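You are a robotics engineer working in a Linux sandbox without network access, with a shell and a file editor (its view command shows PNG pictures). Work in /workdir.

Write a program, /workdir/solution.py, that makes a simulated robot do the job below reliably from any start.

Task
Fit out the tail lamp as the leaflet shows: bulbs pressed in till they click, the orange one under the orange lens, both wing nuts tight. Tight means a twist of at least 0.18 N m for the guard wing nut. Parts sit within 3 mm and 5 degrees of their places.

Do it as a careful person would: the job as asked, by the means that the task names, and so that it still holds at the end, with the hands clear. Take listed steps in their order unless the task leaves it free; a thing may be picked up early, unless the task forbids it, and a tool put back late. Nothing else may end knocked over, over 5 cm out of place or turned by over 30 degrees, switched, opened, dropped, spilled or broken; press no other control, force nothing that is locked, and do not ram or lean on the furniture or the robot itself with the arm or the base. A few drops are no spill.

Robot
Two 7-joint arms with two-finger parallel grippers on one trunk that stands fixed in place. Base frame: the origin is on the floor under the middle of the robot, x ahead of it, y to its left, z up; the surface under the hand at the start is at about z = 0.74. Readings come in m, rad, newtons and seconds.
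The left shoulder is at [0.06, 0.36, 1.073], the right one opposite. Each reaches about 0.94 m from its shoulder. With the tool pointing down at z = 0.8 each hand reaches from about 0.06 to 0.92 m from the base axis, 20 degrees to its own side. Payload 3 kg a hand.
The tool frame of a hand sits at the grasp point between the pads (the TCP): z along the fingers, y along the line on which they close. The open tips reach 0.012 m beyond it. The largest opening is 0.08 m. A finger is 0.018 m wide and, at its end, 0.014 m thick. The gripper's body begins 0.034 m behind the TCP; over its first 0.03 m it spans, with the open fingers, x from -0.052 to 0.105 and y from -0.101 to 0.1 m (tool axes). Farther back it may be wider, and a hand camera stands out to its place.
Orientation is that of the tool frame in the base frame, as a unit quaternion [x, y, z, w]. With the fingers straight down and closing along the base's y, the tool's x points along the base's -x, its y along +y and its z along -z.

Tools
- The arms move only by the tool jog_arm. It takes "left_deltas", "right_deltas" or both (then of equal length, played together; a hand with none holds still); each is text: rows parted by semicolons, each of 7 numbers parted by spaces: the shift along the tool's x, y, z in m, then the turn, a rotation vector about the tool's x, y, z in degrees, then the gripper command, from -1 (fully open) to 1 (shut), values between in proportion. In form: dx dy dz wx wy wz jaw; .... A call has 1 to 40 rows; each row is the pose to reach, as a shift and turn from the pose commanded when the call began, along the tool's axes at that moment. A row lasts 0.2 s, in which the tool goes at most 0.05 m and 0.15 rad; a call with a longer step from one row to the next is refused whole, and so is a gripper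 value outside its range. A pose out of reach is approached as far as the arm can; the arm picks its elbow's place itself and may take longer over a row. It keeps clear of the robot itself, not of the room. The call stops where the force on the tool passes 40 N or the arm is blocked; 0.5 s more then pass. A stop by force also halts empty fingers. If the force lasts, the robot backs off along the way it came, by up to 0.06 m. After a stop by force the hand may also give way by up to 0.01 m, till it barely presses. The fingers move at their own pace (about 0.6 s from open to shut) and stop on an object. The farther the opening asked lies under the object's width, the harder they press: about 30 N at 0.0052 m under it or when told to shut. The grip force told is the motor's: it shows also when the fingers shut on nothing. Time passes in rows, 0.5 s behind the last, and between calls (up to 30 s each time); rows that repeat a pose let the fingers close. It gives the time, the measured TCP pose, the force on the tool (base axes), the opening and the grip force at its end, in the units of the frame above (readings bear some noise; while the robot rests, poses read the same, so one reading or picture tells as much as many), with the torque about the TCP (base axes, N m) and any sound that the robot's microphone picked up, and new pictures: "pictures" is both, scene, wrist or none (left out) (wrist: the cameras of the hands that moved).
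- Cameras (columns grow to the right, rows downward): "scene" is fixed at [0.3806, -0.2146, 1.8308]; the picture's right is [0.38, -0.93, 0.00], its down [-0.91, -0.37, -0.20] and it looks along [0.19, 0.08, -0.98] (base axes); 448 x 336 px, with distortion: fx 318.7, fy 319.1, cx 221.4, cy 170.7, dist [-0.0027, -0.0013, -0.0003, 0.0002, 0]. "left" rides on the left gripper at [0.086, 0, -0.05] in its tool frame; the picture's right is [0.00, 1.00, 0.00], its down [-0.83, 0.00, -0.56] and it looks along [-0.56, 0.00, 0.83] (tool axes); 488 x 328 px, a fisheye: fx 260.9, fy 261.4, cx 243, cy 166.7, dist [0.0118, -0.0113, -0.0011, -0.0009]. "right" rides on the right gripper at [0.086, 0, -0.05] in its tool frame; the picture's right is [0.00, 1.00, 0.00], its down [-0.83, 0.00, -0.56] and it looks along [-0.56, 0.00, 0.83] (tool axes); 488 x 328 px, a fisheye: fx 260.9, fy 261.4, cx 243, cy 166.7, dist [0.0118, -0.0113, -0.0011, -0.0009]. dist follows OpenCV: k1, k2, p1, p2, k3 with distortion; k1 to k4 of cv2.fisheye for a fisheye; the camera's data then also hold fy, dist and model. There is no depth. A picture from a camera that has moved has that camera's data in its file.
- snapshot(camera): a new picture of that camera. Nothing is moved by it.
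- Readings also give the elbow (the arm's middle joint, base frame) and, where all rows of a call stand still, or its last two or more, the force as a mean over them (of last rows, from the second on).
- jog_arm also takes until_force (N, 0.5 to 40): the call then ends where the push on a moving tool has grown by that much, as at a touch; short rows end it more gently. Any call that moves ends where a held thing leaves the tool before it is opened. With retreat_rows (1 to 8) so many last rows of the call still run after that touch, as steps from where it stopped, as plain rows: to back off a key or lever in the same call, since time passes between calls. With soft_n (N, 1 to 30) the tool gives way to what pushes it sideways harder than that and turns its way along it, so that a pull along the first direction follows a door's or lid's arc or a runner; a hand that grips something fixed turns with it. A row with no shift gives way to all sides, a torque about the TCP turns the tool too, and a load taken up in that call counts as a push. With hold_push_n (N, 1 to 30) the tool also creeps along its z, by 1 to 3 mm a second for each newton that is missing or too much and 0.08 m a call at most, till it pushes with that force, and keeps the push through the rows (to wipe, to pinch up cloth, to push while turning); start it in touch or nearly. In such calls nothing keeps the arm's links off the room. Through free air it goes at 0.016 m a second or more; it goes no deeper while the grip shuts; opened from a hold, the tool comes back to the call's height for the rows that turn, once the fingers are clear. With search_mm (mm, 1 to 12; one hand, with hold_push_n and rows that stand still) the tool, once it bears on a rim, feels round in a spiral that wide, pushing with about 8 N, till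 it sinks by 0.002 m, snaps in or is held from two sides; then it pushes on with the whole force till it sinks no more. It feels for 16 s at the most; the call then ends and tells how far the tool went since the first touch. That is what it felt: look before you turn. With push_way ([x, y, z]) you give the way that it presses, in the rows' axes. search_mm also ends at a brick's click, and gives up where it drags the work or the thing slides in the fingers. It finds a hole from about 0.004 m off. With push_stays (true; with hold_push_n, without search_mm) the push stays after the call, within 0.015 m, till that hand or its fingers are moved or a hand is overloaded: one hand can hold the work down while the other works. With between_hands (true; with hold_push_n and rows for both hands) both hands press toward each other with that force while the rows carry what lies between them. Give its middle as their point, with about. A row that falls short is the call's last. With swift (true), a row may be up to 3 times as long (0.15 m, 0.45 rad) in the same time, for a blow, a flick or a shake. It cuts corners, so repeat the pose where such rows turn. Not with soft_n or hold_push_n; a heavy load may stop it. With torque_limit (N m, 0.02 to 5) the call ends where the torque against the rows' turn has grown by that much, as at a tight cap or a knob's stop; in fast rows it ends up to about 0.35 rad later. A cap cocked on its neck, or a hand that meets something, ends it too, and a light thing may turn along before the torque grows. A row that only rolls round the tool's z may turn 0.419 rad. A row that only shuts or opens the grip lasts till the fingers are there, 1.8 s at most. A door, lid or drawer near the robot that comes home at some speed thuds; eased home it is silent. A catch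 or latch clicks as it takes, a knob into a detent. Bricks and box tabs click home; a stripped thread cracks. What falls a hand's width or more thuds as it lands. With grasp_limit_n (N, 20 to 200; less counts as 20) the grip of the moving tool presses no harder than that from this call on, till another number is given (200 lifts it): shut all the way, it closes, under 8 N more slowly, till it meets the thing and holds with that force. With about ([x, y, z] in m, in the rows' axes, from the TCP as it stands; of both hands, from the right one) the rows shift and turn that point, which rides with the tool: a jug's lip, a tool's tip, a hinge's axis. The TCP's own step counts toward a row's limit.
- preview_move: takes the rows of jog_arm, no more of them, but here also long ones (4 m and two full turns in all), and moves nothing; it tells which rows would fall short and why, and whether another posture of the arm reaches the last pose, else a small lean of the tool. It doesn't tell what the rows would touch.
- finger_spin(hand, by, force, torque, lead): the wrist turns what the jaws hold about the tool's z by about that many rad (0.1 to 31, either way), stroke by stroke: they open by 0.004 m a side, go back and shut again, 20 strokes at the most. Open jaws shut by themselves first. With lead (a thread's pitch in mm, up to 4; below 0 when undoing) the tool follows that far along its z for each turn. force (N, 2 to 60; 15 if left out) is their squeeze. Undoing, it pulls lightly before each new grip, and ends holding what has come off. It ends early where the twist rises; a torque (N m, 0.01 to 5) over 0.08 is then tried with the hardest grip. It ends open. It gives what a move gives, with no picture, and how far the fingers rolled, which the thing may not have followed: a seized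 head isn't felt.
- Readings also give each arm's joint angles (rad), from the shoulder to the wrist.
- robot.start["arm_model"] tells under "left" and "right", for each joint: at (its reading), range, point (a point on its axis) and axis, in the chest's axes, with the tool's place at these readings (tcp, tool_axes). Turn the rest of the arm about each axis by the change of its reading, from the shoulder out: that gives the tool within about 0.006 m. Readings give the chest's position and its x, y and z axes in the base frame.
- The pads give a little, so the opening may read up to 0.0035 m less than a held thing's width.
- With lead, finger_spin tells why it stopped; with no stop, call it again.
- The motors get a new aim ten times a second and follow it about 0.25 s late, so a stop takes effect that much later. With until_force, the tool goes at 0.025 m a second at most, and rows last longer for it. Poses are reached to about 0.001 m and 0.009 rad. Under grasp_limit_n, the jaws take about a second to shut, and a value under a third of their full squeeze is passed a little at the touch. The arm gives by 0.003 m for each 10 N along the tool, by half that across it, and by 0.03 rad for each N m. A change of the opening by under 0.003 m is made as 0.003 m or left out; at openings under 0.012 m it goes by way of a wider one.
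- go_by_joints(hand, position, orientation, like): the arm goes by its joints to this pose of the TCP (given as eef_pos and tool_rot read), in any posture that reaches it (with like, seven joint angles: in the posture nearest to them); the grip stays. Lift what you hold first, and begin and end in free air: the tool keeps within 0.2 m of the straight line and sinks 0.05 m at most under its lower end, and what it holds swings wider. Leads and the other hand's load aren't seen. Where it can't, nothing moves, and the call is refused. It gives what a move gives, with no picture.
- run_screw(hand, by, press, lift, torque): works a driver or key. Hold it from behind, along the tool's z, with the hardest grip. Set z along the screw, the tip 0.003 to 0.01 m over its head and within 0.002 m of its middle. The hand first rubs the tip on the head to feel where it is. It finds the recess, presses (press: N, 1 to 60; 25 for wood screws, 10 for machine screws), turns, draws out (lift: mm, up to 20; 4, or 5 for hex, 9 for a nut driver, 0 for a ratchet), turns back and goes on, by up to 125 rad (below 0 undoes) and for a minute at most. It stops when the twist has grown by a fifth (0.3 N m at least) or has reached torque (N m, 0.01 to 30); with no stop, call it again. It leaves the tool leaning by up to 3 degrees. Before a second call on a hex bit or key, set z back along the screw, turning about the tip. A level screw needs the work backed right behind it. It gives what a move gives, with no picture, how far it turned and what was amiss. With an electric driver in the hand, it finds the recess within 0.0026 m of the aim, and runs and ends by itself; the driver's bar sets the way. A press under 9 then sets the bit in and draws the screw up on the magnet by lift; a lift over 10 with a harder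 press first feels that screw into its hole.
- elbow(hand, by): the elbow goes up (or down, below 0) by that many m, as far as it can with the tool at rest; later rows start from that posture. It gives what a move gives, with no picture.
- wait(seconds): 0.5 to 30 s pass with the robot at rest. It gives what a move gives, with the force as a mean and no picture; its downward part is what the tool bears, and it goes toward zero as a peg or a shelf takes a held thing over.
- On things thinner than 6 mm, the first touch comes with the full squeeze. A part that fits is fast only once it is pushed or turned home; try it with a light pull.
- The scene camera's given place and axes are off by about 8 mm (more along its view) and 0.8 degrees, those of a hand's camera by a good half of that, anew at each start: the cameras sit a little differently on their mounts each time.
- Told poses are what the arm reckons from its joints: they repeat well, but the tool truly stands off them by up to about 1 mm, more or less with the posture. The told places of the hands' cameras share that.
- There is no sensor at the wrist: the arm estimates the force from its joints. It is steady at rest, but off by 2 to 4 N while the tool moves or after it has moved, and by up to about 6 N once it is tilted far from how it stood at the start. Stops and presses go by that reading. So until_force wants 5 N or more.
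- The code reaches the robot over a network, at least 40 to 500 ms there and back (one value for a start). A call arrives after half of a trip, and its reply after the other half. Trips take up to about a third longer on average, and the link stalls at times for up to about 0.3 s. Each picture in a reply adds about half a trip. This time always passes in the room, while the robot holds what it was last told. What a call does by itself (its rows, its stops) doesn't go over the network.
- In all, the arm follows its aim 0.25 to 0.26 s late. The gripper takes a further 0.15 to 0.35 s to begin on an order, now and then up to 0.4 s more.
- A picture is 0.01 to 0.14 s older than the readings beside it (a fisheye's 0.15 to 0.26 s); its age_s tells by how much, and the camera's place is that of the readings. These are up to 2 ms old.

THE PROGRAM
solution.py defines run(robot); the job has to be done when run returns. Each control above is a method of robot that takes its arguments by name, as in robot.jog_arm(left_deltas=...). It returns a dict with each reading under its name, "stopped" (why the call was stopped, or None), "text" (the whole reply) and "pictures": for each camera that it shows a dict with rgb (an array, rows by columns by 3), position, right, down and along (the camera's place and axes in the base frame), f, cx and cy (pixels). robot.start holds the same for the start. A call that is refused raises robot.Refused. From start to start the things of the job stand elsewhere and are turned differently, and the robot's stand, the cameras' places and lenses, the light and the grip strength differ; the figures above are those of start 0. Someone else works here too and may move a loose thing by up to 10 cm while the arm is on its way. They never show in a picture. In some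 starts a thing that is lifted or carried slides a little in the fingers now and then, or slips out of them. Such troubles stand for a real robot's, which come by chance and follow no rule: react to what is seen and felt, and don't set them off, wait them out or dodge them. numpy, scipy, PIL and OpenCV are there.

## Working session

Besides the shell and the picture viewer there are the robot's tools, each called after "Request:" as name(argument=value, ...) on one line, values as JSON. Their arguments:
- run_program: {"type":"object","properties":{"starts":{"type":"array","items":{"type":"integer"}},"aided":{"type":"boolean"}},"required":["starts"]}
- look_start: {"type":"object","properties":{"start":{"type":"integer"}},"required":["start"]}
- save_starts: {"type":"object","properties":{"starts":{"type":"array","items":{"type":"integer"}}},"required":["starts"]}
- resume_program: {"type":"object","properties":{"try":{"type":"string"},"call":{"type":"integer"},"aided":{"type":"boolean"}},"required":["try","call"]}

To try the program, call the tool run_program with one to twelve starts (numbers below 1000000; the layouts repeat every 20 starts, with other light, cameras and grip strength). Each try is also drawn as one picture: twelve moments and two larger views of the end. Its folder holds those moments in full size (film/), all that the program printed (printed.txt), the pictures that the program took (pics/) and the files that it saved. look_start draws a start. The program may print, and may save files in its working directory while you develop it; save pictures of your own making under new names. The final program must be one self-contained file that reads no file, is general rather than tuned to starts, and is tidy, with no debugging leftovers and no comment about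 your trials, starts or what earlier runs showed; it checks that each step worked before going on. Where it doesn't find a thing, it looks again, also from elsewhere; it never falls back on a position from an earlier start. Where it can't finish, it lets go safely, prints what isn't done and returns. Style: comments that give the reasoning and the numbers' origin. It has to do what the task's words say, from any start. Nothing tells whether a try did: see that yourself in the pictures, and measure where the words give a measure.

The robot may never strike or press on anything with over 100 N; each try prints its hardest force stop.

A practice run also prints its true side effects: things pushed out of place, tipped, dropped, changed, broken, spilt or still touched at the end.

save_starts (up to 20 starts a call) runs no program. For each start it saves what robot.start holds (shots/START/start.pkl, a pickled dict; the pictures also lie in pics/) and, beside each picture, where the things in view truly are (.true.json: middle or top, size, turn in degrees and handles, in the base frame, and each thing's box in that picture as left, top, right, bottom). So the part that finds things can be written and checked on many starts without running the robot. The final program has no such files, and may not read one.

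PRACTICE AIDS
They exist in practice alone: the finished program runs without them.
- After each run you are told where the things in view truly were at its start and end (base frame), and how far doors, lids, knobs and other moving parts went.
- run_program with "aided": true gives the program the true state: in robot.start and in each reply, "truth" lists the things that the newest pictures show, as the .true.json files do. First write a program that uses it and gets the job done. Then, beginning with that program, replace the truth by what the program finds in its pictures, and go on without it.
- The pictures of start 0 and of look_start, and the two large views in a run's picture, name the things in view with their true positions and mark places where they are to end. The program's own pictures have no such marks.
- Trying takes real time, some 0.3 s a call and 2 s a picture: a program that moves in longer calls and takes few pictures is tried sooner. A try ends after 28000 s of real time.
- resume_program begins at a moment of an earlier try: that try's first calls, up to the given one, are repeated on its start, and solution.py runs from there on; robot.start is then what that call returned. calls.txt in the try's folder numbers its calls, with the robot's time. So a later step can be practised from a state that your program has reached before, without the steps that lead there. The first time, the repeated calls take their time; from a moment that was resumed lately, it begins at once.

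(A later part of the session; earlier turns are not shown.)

```bash
cd /workdir && cat src/d_lamp.py src/e_bench.py src/f_grasps.py
```

```text
# ------------------------------------------------------------------------------------------------
# Finding the lamp, and with it the true seat of each hand camera
# ------------------------------------------------------------------------------------------------

TABLE_Z, BOARD_Z, HOUSING_Z = 0.740, 0.752, 0.790
SOCKET_Z = 0.7736  # top of the four pale socket discs, 22 mm across


@dataclass
class Lamp:
    """The lamp's frame, with its origin on the floor under the middle of the socket row."""
    middle: np.ndarray
    yaw: float

    @property
    def axes(self):
        return turn(Z, self.yaw)

    def at(self, x, y, z):
        return at_height(self.middle, 0) + self.axes @ [x, y, z]

    def place(self, blocks):
        return [b.placed(self.at(0, 0, 0), self.axes) for b in blocks]


def find_socket_row(view):
    """The lamp, roughly: four pale discs in a row, each in a black well. None if not seen."""
    points = grid(np.array([0.6, 0.0, SOCKET_Z]), 0.24, 0.42, 2 * MM)
    seen = view.sample(np.ones(view.rgb.shape[:2], np.float32), points) > 0.99
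    light = np.log(view.sample(view.rgb.mean(2), points) + 8)
    radius = np.hypot(*np.mgrid[-12:13, -12:13]) * 2 * MM
    disc, well = radius <= 10 * MM, (radius >= 15 * MM) & (radius <= 24 * MM)
    brightest_well = cv2.dilate(light, well.astype(np.uint8))
    contrast = cv2.filter2D(light, -1, disc / disc.sum()) - brightest_well
    contrast = cv2.dilate(np.clip(contrast, 0, 0.5) * seen, np.ones((3, 3), np.uint8))
    best = (0.0, None, None)
    for yaw in range(-30, 31):
        total = sum(np.roll(contrast, np.round(-y * way(yaw + 90)[:2] / (2 * MM)).astype(int), (0, 1))
                    for y in SOCKET_YS)
        total = cv2.GaussianBlur(total, (0, 0), 1.0)
        if total.max() > best[0]:
            best = (total.max(), points[np.unravel_index(total.argmax(), total.shape)], yaw)
    return Lamp(*best[1:]) if best[0] > 1.6 else None


def socket_pixel(view, guess):
    """Where the socket disc near the guess shows in the picture; None unless it is seen whole."""
    step = 0.25 * MM
    for half in (0.028, 0.018):
        points = grid(guess, half, half, step)
        grey = view.sample(view.rgb.mean(2), points)
        pale = grey > (np.percentile(grey, 92) + np.percentile(grey, 30)) / 2
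        outlines = cv2.findContours(pale.astype(np.uint8), cv2.RETR_EXTERNAL, cv2.CHAIN_APPROX_NONE)[0]
        discs = []
        for outline in outlines:
            radius = cv2.minEnclosingCircle(outline)[1]
            if 9 * MM < radius * step < 14 * MM and cv2.contourArea(outline) > 0.88 * np.pi * radius ** 2:
                discs.append(cv2.moments(outline))
        if len(discs) != 1:
            return None
        guess = points[0, 0] + np.array([discs[0]["m01"], discs[0]["m10"], 0]) / discs[0]["m00"] * step
    return view.pixels(guess)


def calibrate(views, rough):
    """Fits a camera's mount and the lamp's place to the socket discs, as seen from several sides.

    The mount's told place is off by millimetres, while the fits of this job leave about one.
    """
    seen = [(view, y, socket_pixel(view, rough.at(0, y, SOCKET_Z))) for view in views for y in SOCKET_YS]
    seen = [s for s in seen if s[2] is not None]

    def misses(q):
        for view in views:
            view.calibrate(q[:6], view.dark_grey)
        errors = [view.pixels(at_height(q[6:8], SOCKET_Z) + y * way(q[8] + 90)) - uv for view, y, uv in seen]
        return np.concatenate(errors + [q[:3] / 0.025, q[3:6] / 0.05])  # a weak pull to the told mount

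    fit = least_squares(misses, np.r_[np.zeros(6), rough.middle[:2], rough.yaw], x_scale=[MM] * 8 + [0.1],
                        loss="soft_l1", f_scale=0.4)
    if len(seen) < 2 * len(views) or np.median(np.abs(misses(fit.x))) > 0.5:
        raise Trouble("the sockets were not seen well enough to place the camera")
    return fit.x[:6], Lamp(at_height(fit.x[6:8], SOCKET_Z), fit.x[8])


def housing_colour(views, lamp):
    """The mean colour of the housing's top between the wells, without its glints."""
    strips = np.concatenate([grid(lamp.at(0, y, HOUSING_Z), 0.03, 0.006, 2 * MM) for y in (-0.084, 0, 0.084)])
    colours = np.concatenate([view.sample(view.rgb, strips).reshape(-1, 3) for view in views])
    colours = colours[colours.min(1) > 1]
    return colours[colours[:, 1] <= np.percentile(colours[:, 1], 80)].mean(0)


# ------------------------------------------------------------------------------------------------
# The bench: what is fixed round the lamp, and where the parts were last seen
# ------------------------------------------------------------------------------------------------

# Blocks in the lamp's frame (x away from the robot, y to its left, z from the floor).
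TABLE = block((-330, 430), (-575, 575), (600, 740))
WALL = block((-900, 900), (-700, -575), (600, 2000))
BOARD = block((-58.5, 260), (-398, 398), (740, 752))
HOUSING = block((-45, 45), (-191, 191), (752, 790), 12)
LABEL_STRIP = block((-57, 46), (-193, 193), (752, 755))
GROMMET = block((-9, 9), (185, 204), (755, 780))
STUDS = [block((-3, 3), (y - 3, y + 3), (790, 812), 3) for y in (STUD_Y / MM, -STUD_Y / MM)]
HOLDERS = [block((x - 9, x + 9), (y - 14, y + 14), (752, 764)) for x in (-13, 46.5) for y in (249.5, 309)]
PEGS = [block((119, 124), (y - 2.5, y + 2.5), (752, 760), 2.5) for y in (249, 314)]
LEAFLET = block((-2, 60), (-240, 240), (0, 310)).placed(np.array([0.283, 0, TABLE_Z]), turn(Y, 30))

# Where each kind belongs: its places along the lamp, as the leaflet shows them, and the height of its middle.
SEATS = {ORANGE_BULB: (SOCKET_YS[:1], 0.787), CLEAR_BULB: (SOCKET_YS[1:], 0.787), BOWL: (SOCKET_YS, 0.773),
         ORANGE_LENS: (SOCKET_YS[:1], 0.801), RED_LENS: (SOCKET_YS[1:3], 0.801), WHITE_LENS: (SOCKET_YS[3:], 0.801),
         GUARD: ((0,), 0.814), NUT: ((STUD_Y, -STUD_Y), 0.807)}

GOOD_MATCH = 0.5  # right fits come to 0.6 to 0.95, wrong ones to under 0.45


class Bench:
    def __init__(self, lamp):
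        self.lamp = lamp
        self.loose, self.fitted = [], []
        self.ground = lamp.place([TABLE, BOARD])
        self.fixed = lamp.place([*HOLDERS, *PEGS, WALL, LEAFLET])

    def surface(self, points):
        """The height of the table or the board under these points."""
        return np.where(self.ground[1].distance(np.asarray(points) * [1, 1, 0] + Z * 0.746) < 0, BOARD_Z, TABLE_Z)

    def lamp_blocks(self):
        return self.lamp.place([HOUSING, LABEL_STRIP, GROMMET, *STUDS]) + [b for p in self.fitted for b in p.blocks]

    def obstacles(self, but=()):
        return self.fixed + self.lamp_blocks() + [b for p in self.loose if p not in but for b in p.blocks]

    def missing(self, kind):
        return kind.count - sum(p.kind is kind for p in self.loose + self.fitted)

    def seat(self, kind):
        """The next part of this kind as it is to sit. The sockets' slots run along the lamp."""
        ys, z = SEATS[kind]
        free = [place for place in (self.lamp.at(0, y, z) for y in ys)
                if not any(p.kind is kind and level_distance(p.centre, place) < 0.02 for p in self.fitted)]
        return Part(kind, free[0], self.lamp.axes @ turn(Z, 90 if kind in BULBS else 0))

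    def update(self, views, middle, half):
        """Brings what is known of the loose parts up to date, in a square round this point."""
        for view in views:
            view.hide([b.grown(2 * MM) for b in self.lamp_blocks() + self.fixed[-1:]])
        near = [p for p in self.loose if np.abs(p.centre - middle)[:2].max() < half and best_views(p, views)]
        self.loose = [p for p in self.loose if p not in near]
        for part in self.loose:
            cover(part, views)
        for kind in KINDS:
            for part in near:
                if part.kind is kind:
                    self.admit(part, views)
            for guess in self.guesses(kind, views, middle, half + 0.1) if self.missing(kind) else ():
                if self.missing(kind):
                    self.admit(guess, views)

    def admit(self, guess, views):
        """Fits the guess to the pictures, and keeps it if it matches and lies free on the bench."""
        clear = best_views(guess, views)
        if not clear or guess.filled(clear) < -0.7:
            return
        part = settle(guess, clear)
        seen = part.match > GOOD_MATCH and part.filled(views) > part.kind.least_fill and best_views(part, clear)
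        lies = TABLE_Z - 0.008 < part.hull[:, 2].min() < BOARD_Z + 0.02
        if seen and lies and distances(part.skin, self.obstacles(), 0.01).min() > -0.007:
            cover(part, views)
            self.loose.append(self.rested(part, unit(part.centre - np.mean([v.place for v in clear], 0))))

    def rested(self, part, sight):
        """Pictures tell distance and tilt least well, so a part that nearly lies flat is laid flat."""
        axes, off = part.axes, wrap(part.tilt, 90)
        if abs(off) < 7:
            axes = turn(np.cross(axes[:, 2], Z), off) @ axes
        gap = distances(Part(part.kind, part.centre, axes).hull, self.ground, 0.01).min()
        return Part(part.kind, part.centre - sight / sight[2] * gap * (gap < 0.004), axes, part.match)

    def guesses(self, kind, views, middle, half, step=2.5 * MM):
        """Likely poses of this kind: where its shape from above best fits a map of its colour."""
        points = grid(at_height(middle, 0), min(half, 0.32), half, step)
        points[..., 2] = self.surface(points)
        shown = kind.rests[0][1] + np.vstack([corners for corners, _ in kind.pieces])[:, 2].mean() * kind.rests[0][0][2, 2]
        colour = np.array([view.sample(view.likeness(kind.colour), points + Z * shown) for view in views])
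        evidence = colour.sum(0) / np.maximum(1, (colour != 0).sum(0)).astype(np.float32)
        evidence *= self.ground[0].distance(points - 0.07 * Z) < -0.02  # what lies beyond the table is pale too
        poses = [(turn(Z, yaw) @ axes, height) for axes, height in kind.rests for yaw in kind.yaws]
        reach = int(max(np.linalg.norm(corners, axis=1).max() for corners, _ in kind.pieces) / step) + 4
        scores = []
        for axes, _ in poses:
            shape = Part(kind, np.zeros(3), axes).draw((2 * reach + 1,) * 2, lambda p: p[:, 1::-1] / step + reach)
            rim = cv2.dilate(shape, np.ones((7, 7), np.uint8)) - cv2.dilate(shape, np.ones((3, 3), np.uint8))
            template = 0.7 * shape / shape.sum() - 0.3 * rim / rim.sum()
            scores.append(cv2.filter2D(evidence, -1, template, borderType=cv2.BORDER_CONSTANT))
        score, which = np.max(scores, 0), np.argmax(scores, 0)
        for _ in range(12):
            cell = np.unravel_index(score.argmax(), score.shape)
            if score[cell] < 0.0:
                return
            axes, height = poses[which[cell]]
            yield Part(kind, points[cell] + Z * height, axes)
            score[np.linalg.norm(points - points[cell], axis=-1) < 0.6 * reach * step] = -1


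def best_views(part, views):
    """The two nearest views that show most of the part."""
    enough = 0.45 if part.kind is GUARD else 0.7
    clear = [view for view in views if part.visible(view) > enough]
    return sorted(clear, key=lambda view: np.linalg.norm(view.place - part.centre))[:2]


def cover(part, views):
    """Hides a part that is accounted for, so that it isn't taken for something else."""
    for view in views:
        if part.visible(view) > 0:
            view.hidden |= cv2.dilate(part.silhouette(view), np.ones((3, 3), np.uint8))


# ------------------------------------------------------------------------------------------------
# Grasps: the ways to take each kind of part, and the room that the hand needs for them
# ------------------------------------------------------------------------------------------------

@dataclass(eq=False)
class Grasp:
    tcp: np.ndarray
    axes: np.ndarray
    opening: float  # on the way in and out
    width: float  # that the jaws read when shut on the part
    cost: float = 0.0
    slack: float = 2.5 * MM  # by how much that reading may be off
    feel: float = 0.0  # how much deeper the fingers may go, to rest on what is under them

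    @property
    def pose(self):
        return self.tcp, self.axes

    def backed_off(self, distance):
        return self.tcp - distance * self.axes[:, 2], self.axes


def round_grasps(part, direct):
    """Across the top of a bowl or lens. The pads take 8 mm of a bowl's wall, and stay above a lens's flange."""
    rise, width = (0.015, 0.057) if part.kind is BOWL else (0.0105, 0.056)
    ups = [part.axes[:, 2]] if direct else [part.axes[:, 2], Z]
    for up, yaw, lean in product(ups, range(0, 360, 15), (0, 8) if direct else (0, 12, 24)):
        axes = frame(way(yaw), -up) @ turn(Y, -lean)
        for opening, extra in ((0.070, 0), (0.064, 1)):
            yield Grasp(part.centre + rise * part.axes[:, 2], axes, opening, width, lean / 4 + extra)


def bulb_grasps(part, direct):
    """A direct grasp takes the collar's end, camera toward the blade, and leaves the dome to the other hand."""
    dome = part.axes[:, 2]
    level = unit(at_height(dome, 0))
    ways = [(frame(-dome, -Z + dome * dome[2]), (-6, -9))]
    if not direct:
        ways = [(frame(side * level, -Z), (-9, -3, 3, 9, 15)) for side in (1, -1)]
    for axes, alongs in ways:
        for along, roll, rise, opening in product(alongs, (0, 12, -12, 24, -24), (6, 8), (28, 25)):
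            rolled = axes @ turn(X, roll)
            cost = abs(roll) / 8 + (rise - 6) / 2 + (28 - opening) / 3 + abs(along - (-6 if direct else 3)) / 6
            yield Grasp(part.centre + (along * dome - rise * rolled[:, 2]) * MM, rolled, opening * MM, 0.019, cost)
    if direct:
        return
    for side, aside in product((90, -90), (0, 3, -3)):
        axes = frame(turn(Z, side) @ level, -Z)  # end to end, for a bulb that lies against something
        yield Grasp(part.centre + (aside * axes[:, 0] + 5 * Z) * MM, axes, 0.054, 0.045, 6 + abs(aside) / 3, 5 * MM)
    # A bulb wedged between things is pinched by the very tips, which hold till 3 mm over its axis.
    for side, along, roll, rise in product((1, -1), (-6, 3, 9), (0, 12, -12), (13, 15.5)):
        axes = frame(side * dome, -Z + dome * dome[2]) @ turn(X, roll)
        cost = 4 + abs(roll) / 8 + (rise - 13) + abs(along - 3) / 6
        yield Grasp(part.centre + (along * dome - rise * axes[:, 2]) * MM, axes, 0.026, 0.018, cost, 3.5 * MM, 3 * MM)


def guard_grasps(part, direct):
    """By the middle of its bar, 14 by 6 mm. A leaning hand reaches farther, but lets the guard rock."""
    for side, lean in product((1, -1), (0,) if direct else range(10, 40, 3)):
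        across = unit(part.axes[:, 0] * part.axes[0, 0])
        axes = turn(np.cross(across, Z), lean) @ frame(side * part.axes[:, 1], -Z)
        width = 0.0136 if direct else 0.0155
        yield Grasp(part.at([0, 0, 0.016]) - 0.004 * axes[:, 2], axes, 0.028, width, lean / 10)


def nut_grasps(part, direct):
    """A standing nut is taken by the flats of its wings and a lying one by their tips.

    One tip lies on the ground, so the fingertips go right down. A nut that is too far off or too
    hemmed in for that is pinched anyhow.
    """
    wings = unit(at_height(part.axes[:, 2], 0))
    ground = part.hull[:, 2].min()
    if part.tilt < 15:
        for side in (1, -1):
            yield Grasp(part.centre + 0.013 * Z, frame(side * part.axes[:, 0], -Z), 0.016, 0.003)
    elif abs(part.tilt - 90) < 15 and abs(part.axes[2, 0]) < 0.6:
        for side, (opening, extra) in product((1,) if direct else (1, -1), ((0.042, 0), (0.037, 1))):
            tcp = at_height(part.centre + 0.003 * (1 + side) * wings, ground + FINGERTIP + MM)
            yield Grasp(tcp, frame(side * wings, -Z), opening, 0.030, 1 + extra, feel=3 * MM)
    for yaw, lean, aside in product(range(0, 360, 15), (0, 8, 16, 24), (0, 5, -5)) if not direct else ():
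        axes = frame(way(yaw), -Z) @ turn(Y, -lean)
        span = (part.corners - part.centre) @ axes[:, 1]
        middle = part.centre + axes[:, 1] * (span.max() + span.min()) / 2 + aside * MM * way(yaw)
        corner = axes @ [0.009, 0, FINGERTIP]  # the fingertip's lowest edge
        tcp = at_height(middle - 0.007 * axes[:, 2], ground + MM - corner[2])
        askew = abs(wrap(yaw - bearing(wings) - 90, 180))  # best along its axis, between base and wings
        cost = 4 + lean / 8 + askew / 10 + abs(aside) / 3
        yield Grasp(tcp, axes, round(np.ptp(span) + 0.009, 3), 0.020, cost, 0.014, 3 * MM)


def grasps(part, direct):
    """The direct grasps serve to fit the part; the others only to lay it down in a better place."""
    ways = {CLEAR_BULB: bulb_grasps, ORANGE_BULB: bulb_grasps, GUARD: guard_grasps, NUT: nut_grasps}
    return list(ways.get(part.kind, round_grasps)(part, direct))


@lru_cache
def hand_skin(opening, width):
    """Points on the hand, with the fingers both open and shut, and the extra room that each needs.

    The body meets things far harder than the fingers do, so it keeps farther off.
    """
    fingers = np.vstack([b.skin(0.0045) for b in finger_blocks(opening) + finger_blocks(width)])
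    body = np.vstack([b.skin(0.012) for b in BODY_BLOCKS])
    return np.vstack([fingers, body]), np.r_[np.zeros(len(fingers)), np.full(len(body), 5 * MM)]


def room(poses, opening, width, obstacles, cap):
    """The gap between the hand and the nearest obstacle in each of the poses."""
    points, extra = hand_skin(opening, width)
    placed = np.array([tcp + points @ axes.T for tcp, axes in poses])
    return np.minimum((distances(placed, obstacles, cap + extra.max()) - extra).min(1), cap)


def ranked(hand, options, obstacles, ground):
    """The grasps that this hand can reach and has room for, as (cost, grasp), the best first."""
    scored, ample = [], 6 * MM
    # Fingers may come close to the ground's top at no cost, but not to the board's edge.
    obstacles = obstacles + [b.placed(-ample * Z, np.eye(3)) for b in ground]
    for g in options:
        if hand.within_reach(*g.pose) and room([g.pose], g.opening, g.width, ground, MM)[0] > 0:
            gap = room([g.pose], g.opening, g.width, obstacles, ample)[0]
            if gap > 1.2 * MM:
                scored.append((g.cost + ((ample - gap) / (2 * MM)) ** 2 + (hand.wring(*g.pose) / 120) ** 2, g))
    return sorted(scored, key=lambda pair: pair[0])
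```

```bash
cd /workdir && cat src/g_worker.py
```

```text
# ------------------------------------------------------------------------------------------------
# Moving about the bench: looking, picking up and laying down
# ------------------------------------------------------------------------------------------------

# Looks at the sockets for calibration: (place along the lamp, distance, yaw, pitch), for the left arm.
CALIBRATION_LOOKS = ((0.11, 0.2, 0, 30), (0.09, 0.17, -90, 5), (-0.08, 0.2, 0, 0), (0, 0.17, 80, 5))
# Looks over the whole bench, from 0.28 m: (x, y in the lamp's frame, pitch).
SURVEY_LOOKS = {"left": ((0, 0.27, 20), (0.14, 0.29, 5), (-0.08, 0.06, 20), (0.15, 0.05, 0)),
                "right": ((0.15, -0.03, 0), (0.12, -0.32, 5), (-0.03, -0.32, 20))}
LANE_X = -0.13  # the strip of table in front of the board, which both hands reach with ease


class Worker:
    def __init__(self, robot):
        self.readings = dict(robot.start)
        self.left, self.right = self.hands = [Hand(robot, self.readings, name) for name in ("left", "right")]
        self.bench = None
        self.rounds = 0  # of troubles so far; looks are varied by it, so that a poor one isn't repeated

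    def other(self, hand):
        return self.right if hand is self.left else self.left

    def park(self, hand):
        rest = np.array([0.42, 0.41 * hand.side + (self.bench.lamp.middle[1] if self.bench else 0), 1.0])
        if np.linalg.norm(hand.tcp - rest) > 0.02:
            self.travel(hand, (rest, DOWN), alone=False)

    def travel(self, hand, pose, alone=True):
        """Goes up, across and down. Across is as low as is clear, so that what slips doesn't fall far."""
        if alone:
            self.park(self.other(hand))
        start, (goal, axes) = hand.tcp, pose
        obstacles = self.bench.obstacles() + self.bench.ground if self.bench else []
        load = hand.held.skin[::3] if hand.held else np.zeros((1, 3))
        lowest = min(start[2], goal[2]) if self.bench else 1.0
        for floor in lowest + np.arange(0, 0.25, 0.015):
            corners = [(at_height(start, max(start[2], floor)), hand.axes), (at_height(goal, max(goal[2], floor)), axes)]
            across = hand.steps(corners, 0.02)[len(hand.steps(corners[:1], 0.02)) - 1:]
            carried = np.array([tcp + load @ rotation.T for tcp, rotation in across])
            if min(distances(carried, obstacles, 0.02).min(),
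                   room(across, round(hand.width, 2), round(hand.opening, 2), obstacles, 0.02).min()) > 0.016:
                break
        way_there = [c for c in corners if min(np.linalg.norm(c[0] - start), np.linalg.norm(c[0] - goal)) > MM]
        hand.move(*way_there, pose)

    def look(self, hand):
        view = hand.look()
        view.hide([b.grown(0.01) for b in self.other(hand).blocks])
        return view

    def look_at(self, hand, point, distance, yaw, pitch):
        hand.opening = 0.08
        self.travel(hand, sighting(point, distance, turn(Z, yaw) @ turn(Y, pitch) @ DOWN))
        return self.look(hand)

    def find_lamp(self):
        """Finds the lamp and calibrates both cameras on it. The right arm's reckoning sets the frame."""
        for x, y in ((0.6, 0), (0.6, -0.15), (0.5, 0.1), (0.7, 0), (0.45, -0.1)):
            first = self.look_at(self.right, np.array([x, y, SOCKET_Z]), 0.32, 0, 15)
            rough = find_socket_row(first)
            if rough:
                break
        else:
            raise Trouble("the lamp was not found")
        self.bench, lamps = Bench(rough), []
        for hand, views in ((self.right, [first]), (self.left, [])):
            hand.bias = np.zeros(3)
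            for y, distance, yaw, pitch in CALIBRATION_LOOKS + ((0, 0.3, 0, 15),) * (not views):
                point = rough.at(0.01 * (self.rounds % 3), y * hand.side, SOCKET_Z)
                views.append(self.look_at(hand, point, distance, yaw * hand.side, pitch))
            hand.mount, lamp = calibrate(views, rough)
            hand.dark_grey = housing_colour(views, lamp)
            lamps.append(lamp)
        self.left.bias = lamps[1].middle - lamps[0].middle
        self.bench = Bench(lamps[0])

    def survey(self):
        """Looks over the whole bench; after troubles, from other places that reach farther out."""
        spread, farther = ((1, 0), (1.25, 0), (1, -0.1), (0.8, 0.03))[self.rounds % 4]
        views = []
        for hand in sorted(self.hands, key=lambda h: abs(h.tcp[1] - self.bench.lamp.middle[1])):
            for x, y, pitch in SURVEY_LOOKS[hand.name]:
                views.append(self.look_at(hand, self.bench.lamp.at(x + farther, y * spread, BOARD_Z), 0.28, 0, pitch))
        self.bench.update(views, self.bench.lamp.at(0, 0, 0), 0.6)

    def close_views(self, hand, part):
        """Two views from a quarter turn apart, as near and as upright as there is room and reach for."""
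        outward, views = hand.outward(part.centre), []
        sides = sorted((1, -1), key=lambda s: angle_between(hand.axes[:, 0], -way(outward + 45 * s)))
        nearest, spread, swing = (0.2, 0.08, 20) if part.kind is GUARD else (0.15, 0, 45)
        for side in sides:
            yaw = outward + swing * side + (0, -25, 25)[self.rounds % 3]
            point = part.centre + spread * side * unit(part.axes[:, 1] * part.axes[1, 1])
            poses = [sighting(point, nearest + farther, tool(yaw, lean, outward))
                     for farther in (0, 0.03, 0.06, 0.1) for lean in (0, 12, 24, 36)]
            gaps = room(poses, 0.08, 0.08, self.bench.obstacles(), 0.02)
            good = [pose for pose, gap in zip(poses, gaps) if gap > 0.016 and hand.within_reach(*pose)]
            if not good:
                raise Trouble(f"the {hand.name} hand can't look at the {part.kind.name}")
            hand.opening = 0.08
            self.travel(hand, good[0])
            views.append(self.look(hand))
        return views

    def inspect(self, hand, part):
        """Looks closely at a part and its neighbours; gives those that were seen anew."""
        before = list(self.bench.loose)
        self.bench.update(self.close_views(hand, part), part.centre, 0.05)
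        return [p for p in self.bench.loose if p not in before and level_distance(p.centre, part.centre) < 0.06]

    def placing(self, hand, held, width):
        """The hand's best pose for setting the held part on its seat; None if it can't.

        A bulb first only meets its socket. The fingers don't fit into the well beside a bowl, so
        that is let go with their tips 2 mm over the housing.
        """
        seat, options = self.bench.seat(held.kind), []
        over = 0.0096 if held.kind in BULBS else 0.016 if held.kind is BOWL else 0.0
        for yaw in range(0, 360, 15 if held.kind in (BOWL, *LENSES) else 180):
            axes = turn(Z, yaw) @ seat.axes @ held.axes.T
            tcp = seat.centre + over * Z - axes @ held.centre
            cost = angle_between(axes[:, 0], hand.axes[:, 0]) / 180
            options.append(Grasp(tcp, axes, round(width + 0.009, 3), round(width, 3), cost))
        return next((g for _, g in ranked(hand, options, self.bench.obstacles(), self.bench.ground)), None)

    def plans(self, parts, hands):
        """Ways to go on, the best first, as (direct, hand, part, grasp).

        Either a part is taken so that one of these hands can fit it, or it is first moved to a
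        better place, or else a neighbour is moved out of its way.
        """
        neighbours = [p for p in self.bench.loose
                      if p not in parts and any(distances(q.skin, p.blocks, 0.05).min() < 0.03 for q in parts)]
        for direct, candidates, takers in ((True, parts, hands), (False, parts, self.hands), (False, neighbours, self.hands)):
            options = []
            for part, hand in product(candidates, takers):
                across = max(0, hand.side * (self.bench.lamp.middle[1] - part.centre[1])) / 0.1
                good = ranked(hand, grasps(part, direct), self.bench.obstacles([part]), self.bench.ground)
                options += [(cost + across, hand, part, grasp) for cost, grasp in good[:8]]
            for _, hand, part, grasp in sorted(options, key=lambda option: option[0]):
                needs_seat = direct and part.kind not in (*BULBS, NUT)
                if not needs_seat or self.placing(hand, part.within(*grasp.pose), grasp.width):
                    yield direct, hand, part, grasp

    def fetch(self, kinds, hands):
        """Takes up a part so that one of these hands can fit it, and gives that hand.

        The easiest part goes first, which makes room round the others. A hand takes only what its
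        own camera has seen from close by.
        """
        inspected = {}
        for _ in range(16):
            if not any(p.kind in kinds for p in self.bench.loose):
                self.survey()
            parts = [p for p in self.bench.loose if p.kind in kinds]
            if not parts:
                raise Trouble(f"no {kinds[0].name} is in sight")
            for direct, hand, part, grasp in self.plans(parts, hands):
                if inspected.get(part) is not hand or hand.reaches(grasp.pose):
                    break
            else:
                part = next((p for p in parts if p not in inspected), None)
                if part is None:
                    raise Trouble(f"there is no room to take the {parts[0].kind.name}")
                hand = self.left if part.centre[1] > 0 else self.right
            if inspected.get(part) is not hand:
                inspected.update({p: hand for p in self.inspect(hand, part)})
                continue
            self.pick(hand, part, grasp)
            if direct:
                return hand
            self.lay_down(hand, hands[0] if len(hands) == 1 else hand)
            inspected = {}
        raise Trouble(f"the {kinds[0].name} could not be brought to lie well")

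    def pick(self, hand, part, grasp):
        hand.opening = grasp.opening
        self.travel(hand, grasp.backed_off(0.04))
        hand.home_in(grasp.backed_off(0.04))
        # A last look, since someone may have moved the part while the arm was on its way.
        view = self.look(hand)
        again = refine(part, [view], (0.01, 0.01, 0.001, 3, 3, 20))
        if again.match < 0.35 or np.linalg.norm(again.centre - part.centre) > 3.5 * MM:
            self.bench.loose.remove(part)
            raise Trouble(f"the {part.kind.name} is no longer where it was seen")
        short = hand.feel(grasp.backed_off(-grasp.feel), force=7 if grasp.feel else 10) - grasp.feel
        if short > 3 * MM:
            raise Trouble(f"the fingers met something {short / MM:.0f} mm over the {part.kind.name}")
        hand.shut(part.kind.grip)
        if abs(hand.width - grasp.width) > grasp.slack:
            raise Trouble(f"the grip on the {part.kind.name} reads {hand.width / MM:.1f} mm")
        # The pads have centred and squared the part between them.
        hand.held = part.within(hand.tcp, grasp.axes)
        hand.held.centre[1] = part.within(*grasp.pose).centre[1]
        self.bench.loose.remove(part)
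        hand.shift(0.03 * Z)

    def lower(self, hand, pose, beyond=2 * MM, start=0.02):
        """Lowers the held part till it touches; tells how far over the pose that was."""
        tcp, axes = pose
        self.travel(hand, (tcp + start * Z, axes))
        hand.home_in((tcp + start * Z, axes))
        hand.feel((tcp - beyond * Z, axes), stride=0.003)
        return hand.tcp[2] - tcp[2]

    def let_go(self, hand, spread=0.009):
        hand.open(min(0.08, hand.width + spread))
        hand.shift(-0.04 * hand.axes[:, 2])

    def lay_down(self, hand, next_hand, lean=0):
        """Lays the held part on a free spot of the lane, turned so that the next grasp is an easy one.

        With a lean, the fingers point that far outward, with the camera above them.
        """
        held, width, obstacles, options = hand.held, round(hand.width, 3), self.bench.obstacles(), []
        fingers, extra = hand_skin(round(width + 0.01, 3), width)
        for x, y in product((LANE_X, LANE_X - 0.05), np.arange(-0.24, 0.33, 0.04)):
            spot = self.bench.lamp.at(x, y, TABLE_Z)
            if not all(0.38 < level_distance(spot, h.shoulder) < 0.68 for h in (hand, next_hand)):
                continue
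            if lean:
                bearings = hand.outward(spot) + np.array([0, -20]) * hand.side
                choices = [tool(b + 180, lean, b) for b in bearings]
            elif held.kind is GUARD:
                choices = [turn(Z, b - bearing(hand.axes @ held.axes[:, 1])) @ hand.axes for b in (90, -90)]
            else:
                choices = [turn(Z, yaw) @ hand.axes for yaw in range(0, 360, 30)]
            for axes in choices:
                hanging = held.placed(np.zeros(3), axes)
                lowest = min(hanging.hull[:, 2].min(), (fingers @ axes[2] - extra).min())
                part = held.placed(spot - at_height(hanging.centre, lowest), axes)
                gap = distances(part.skin[::5], obstacles, 0.06).min()
                wring = min([next_hand.wring(*g.pose) for g in grasps(part, True)[::20]], default=0)
                if gap > 0.015:
                    cost = (0.06 - gap) * 200 + level_distance(spot, hand.tcp) * 5 + (wring / 90) ** 2
                    options.append(Grasp(part.centre - hanging.centre, axes, round(width + 0.01, 3), width, cost))
        options.sort(key=lambda option: option.cost)
        for _, placing in ranked(hand, options[:60], obstacles, []):
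            if hand.reaches(placing.pose):
                self.lower(hand, placing.pose, beyond=0.0)
                self.bench.loose.append(held.placed(hand.tcp, hand.axes))
                return self.let_go(hand, 0.01)
        raise Trouble(f"there is no free spot for the {held.kind.name}")
```

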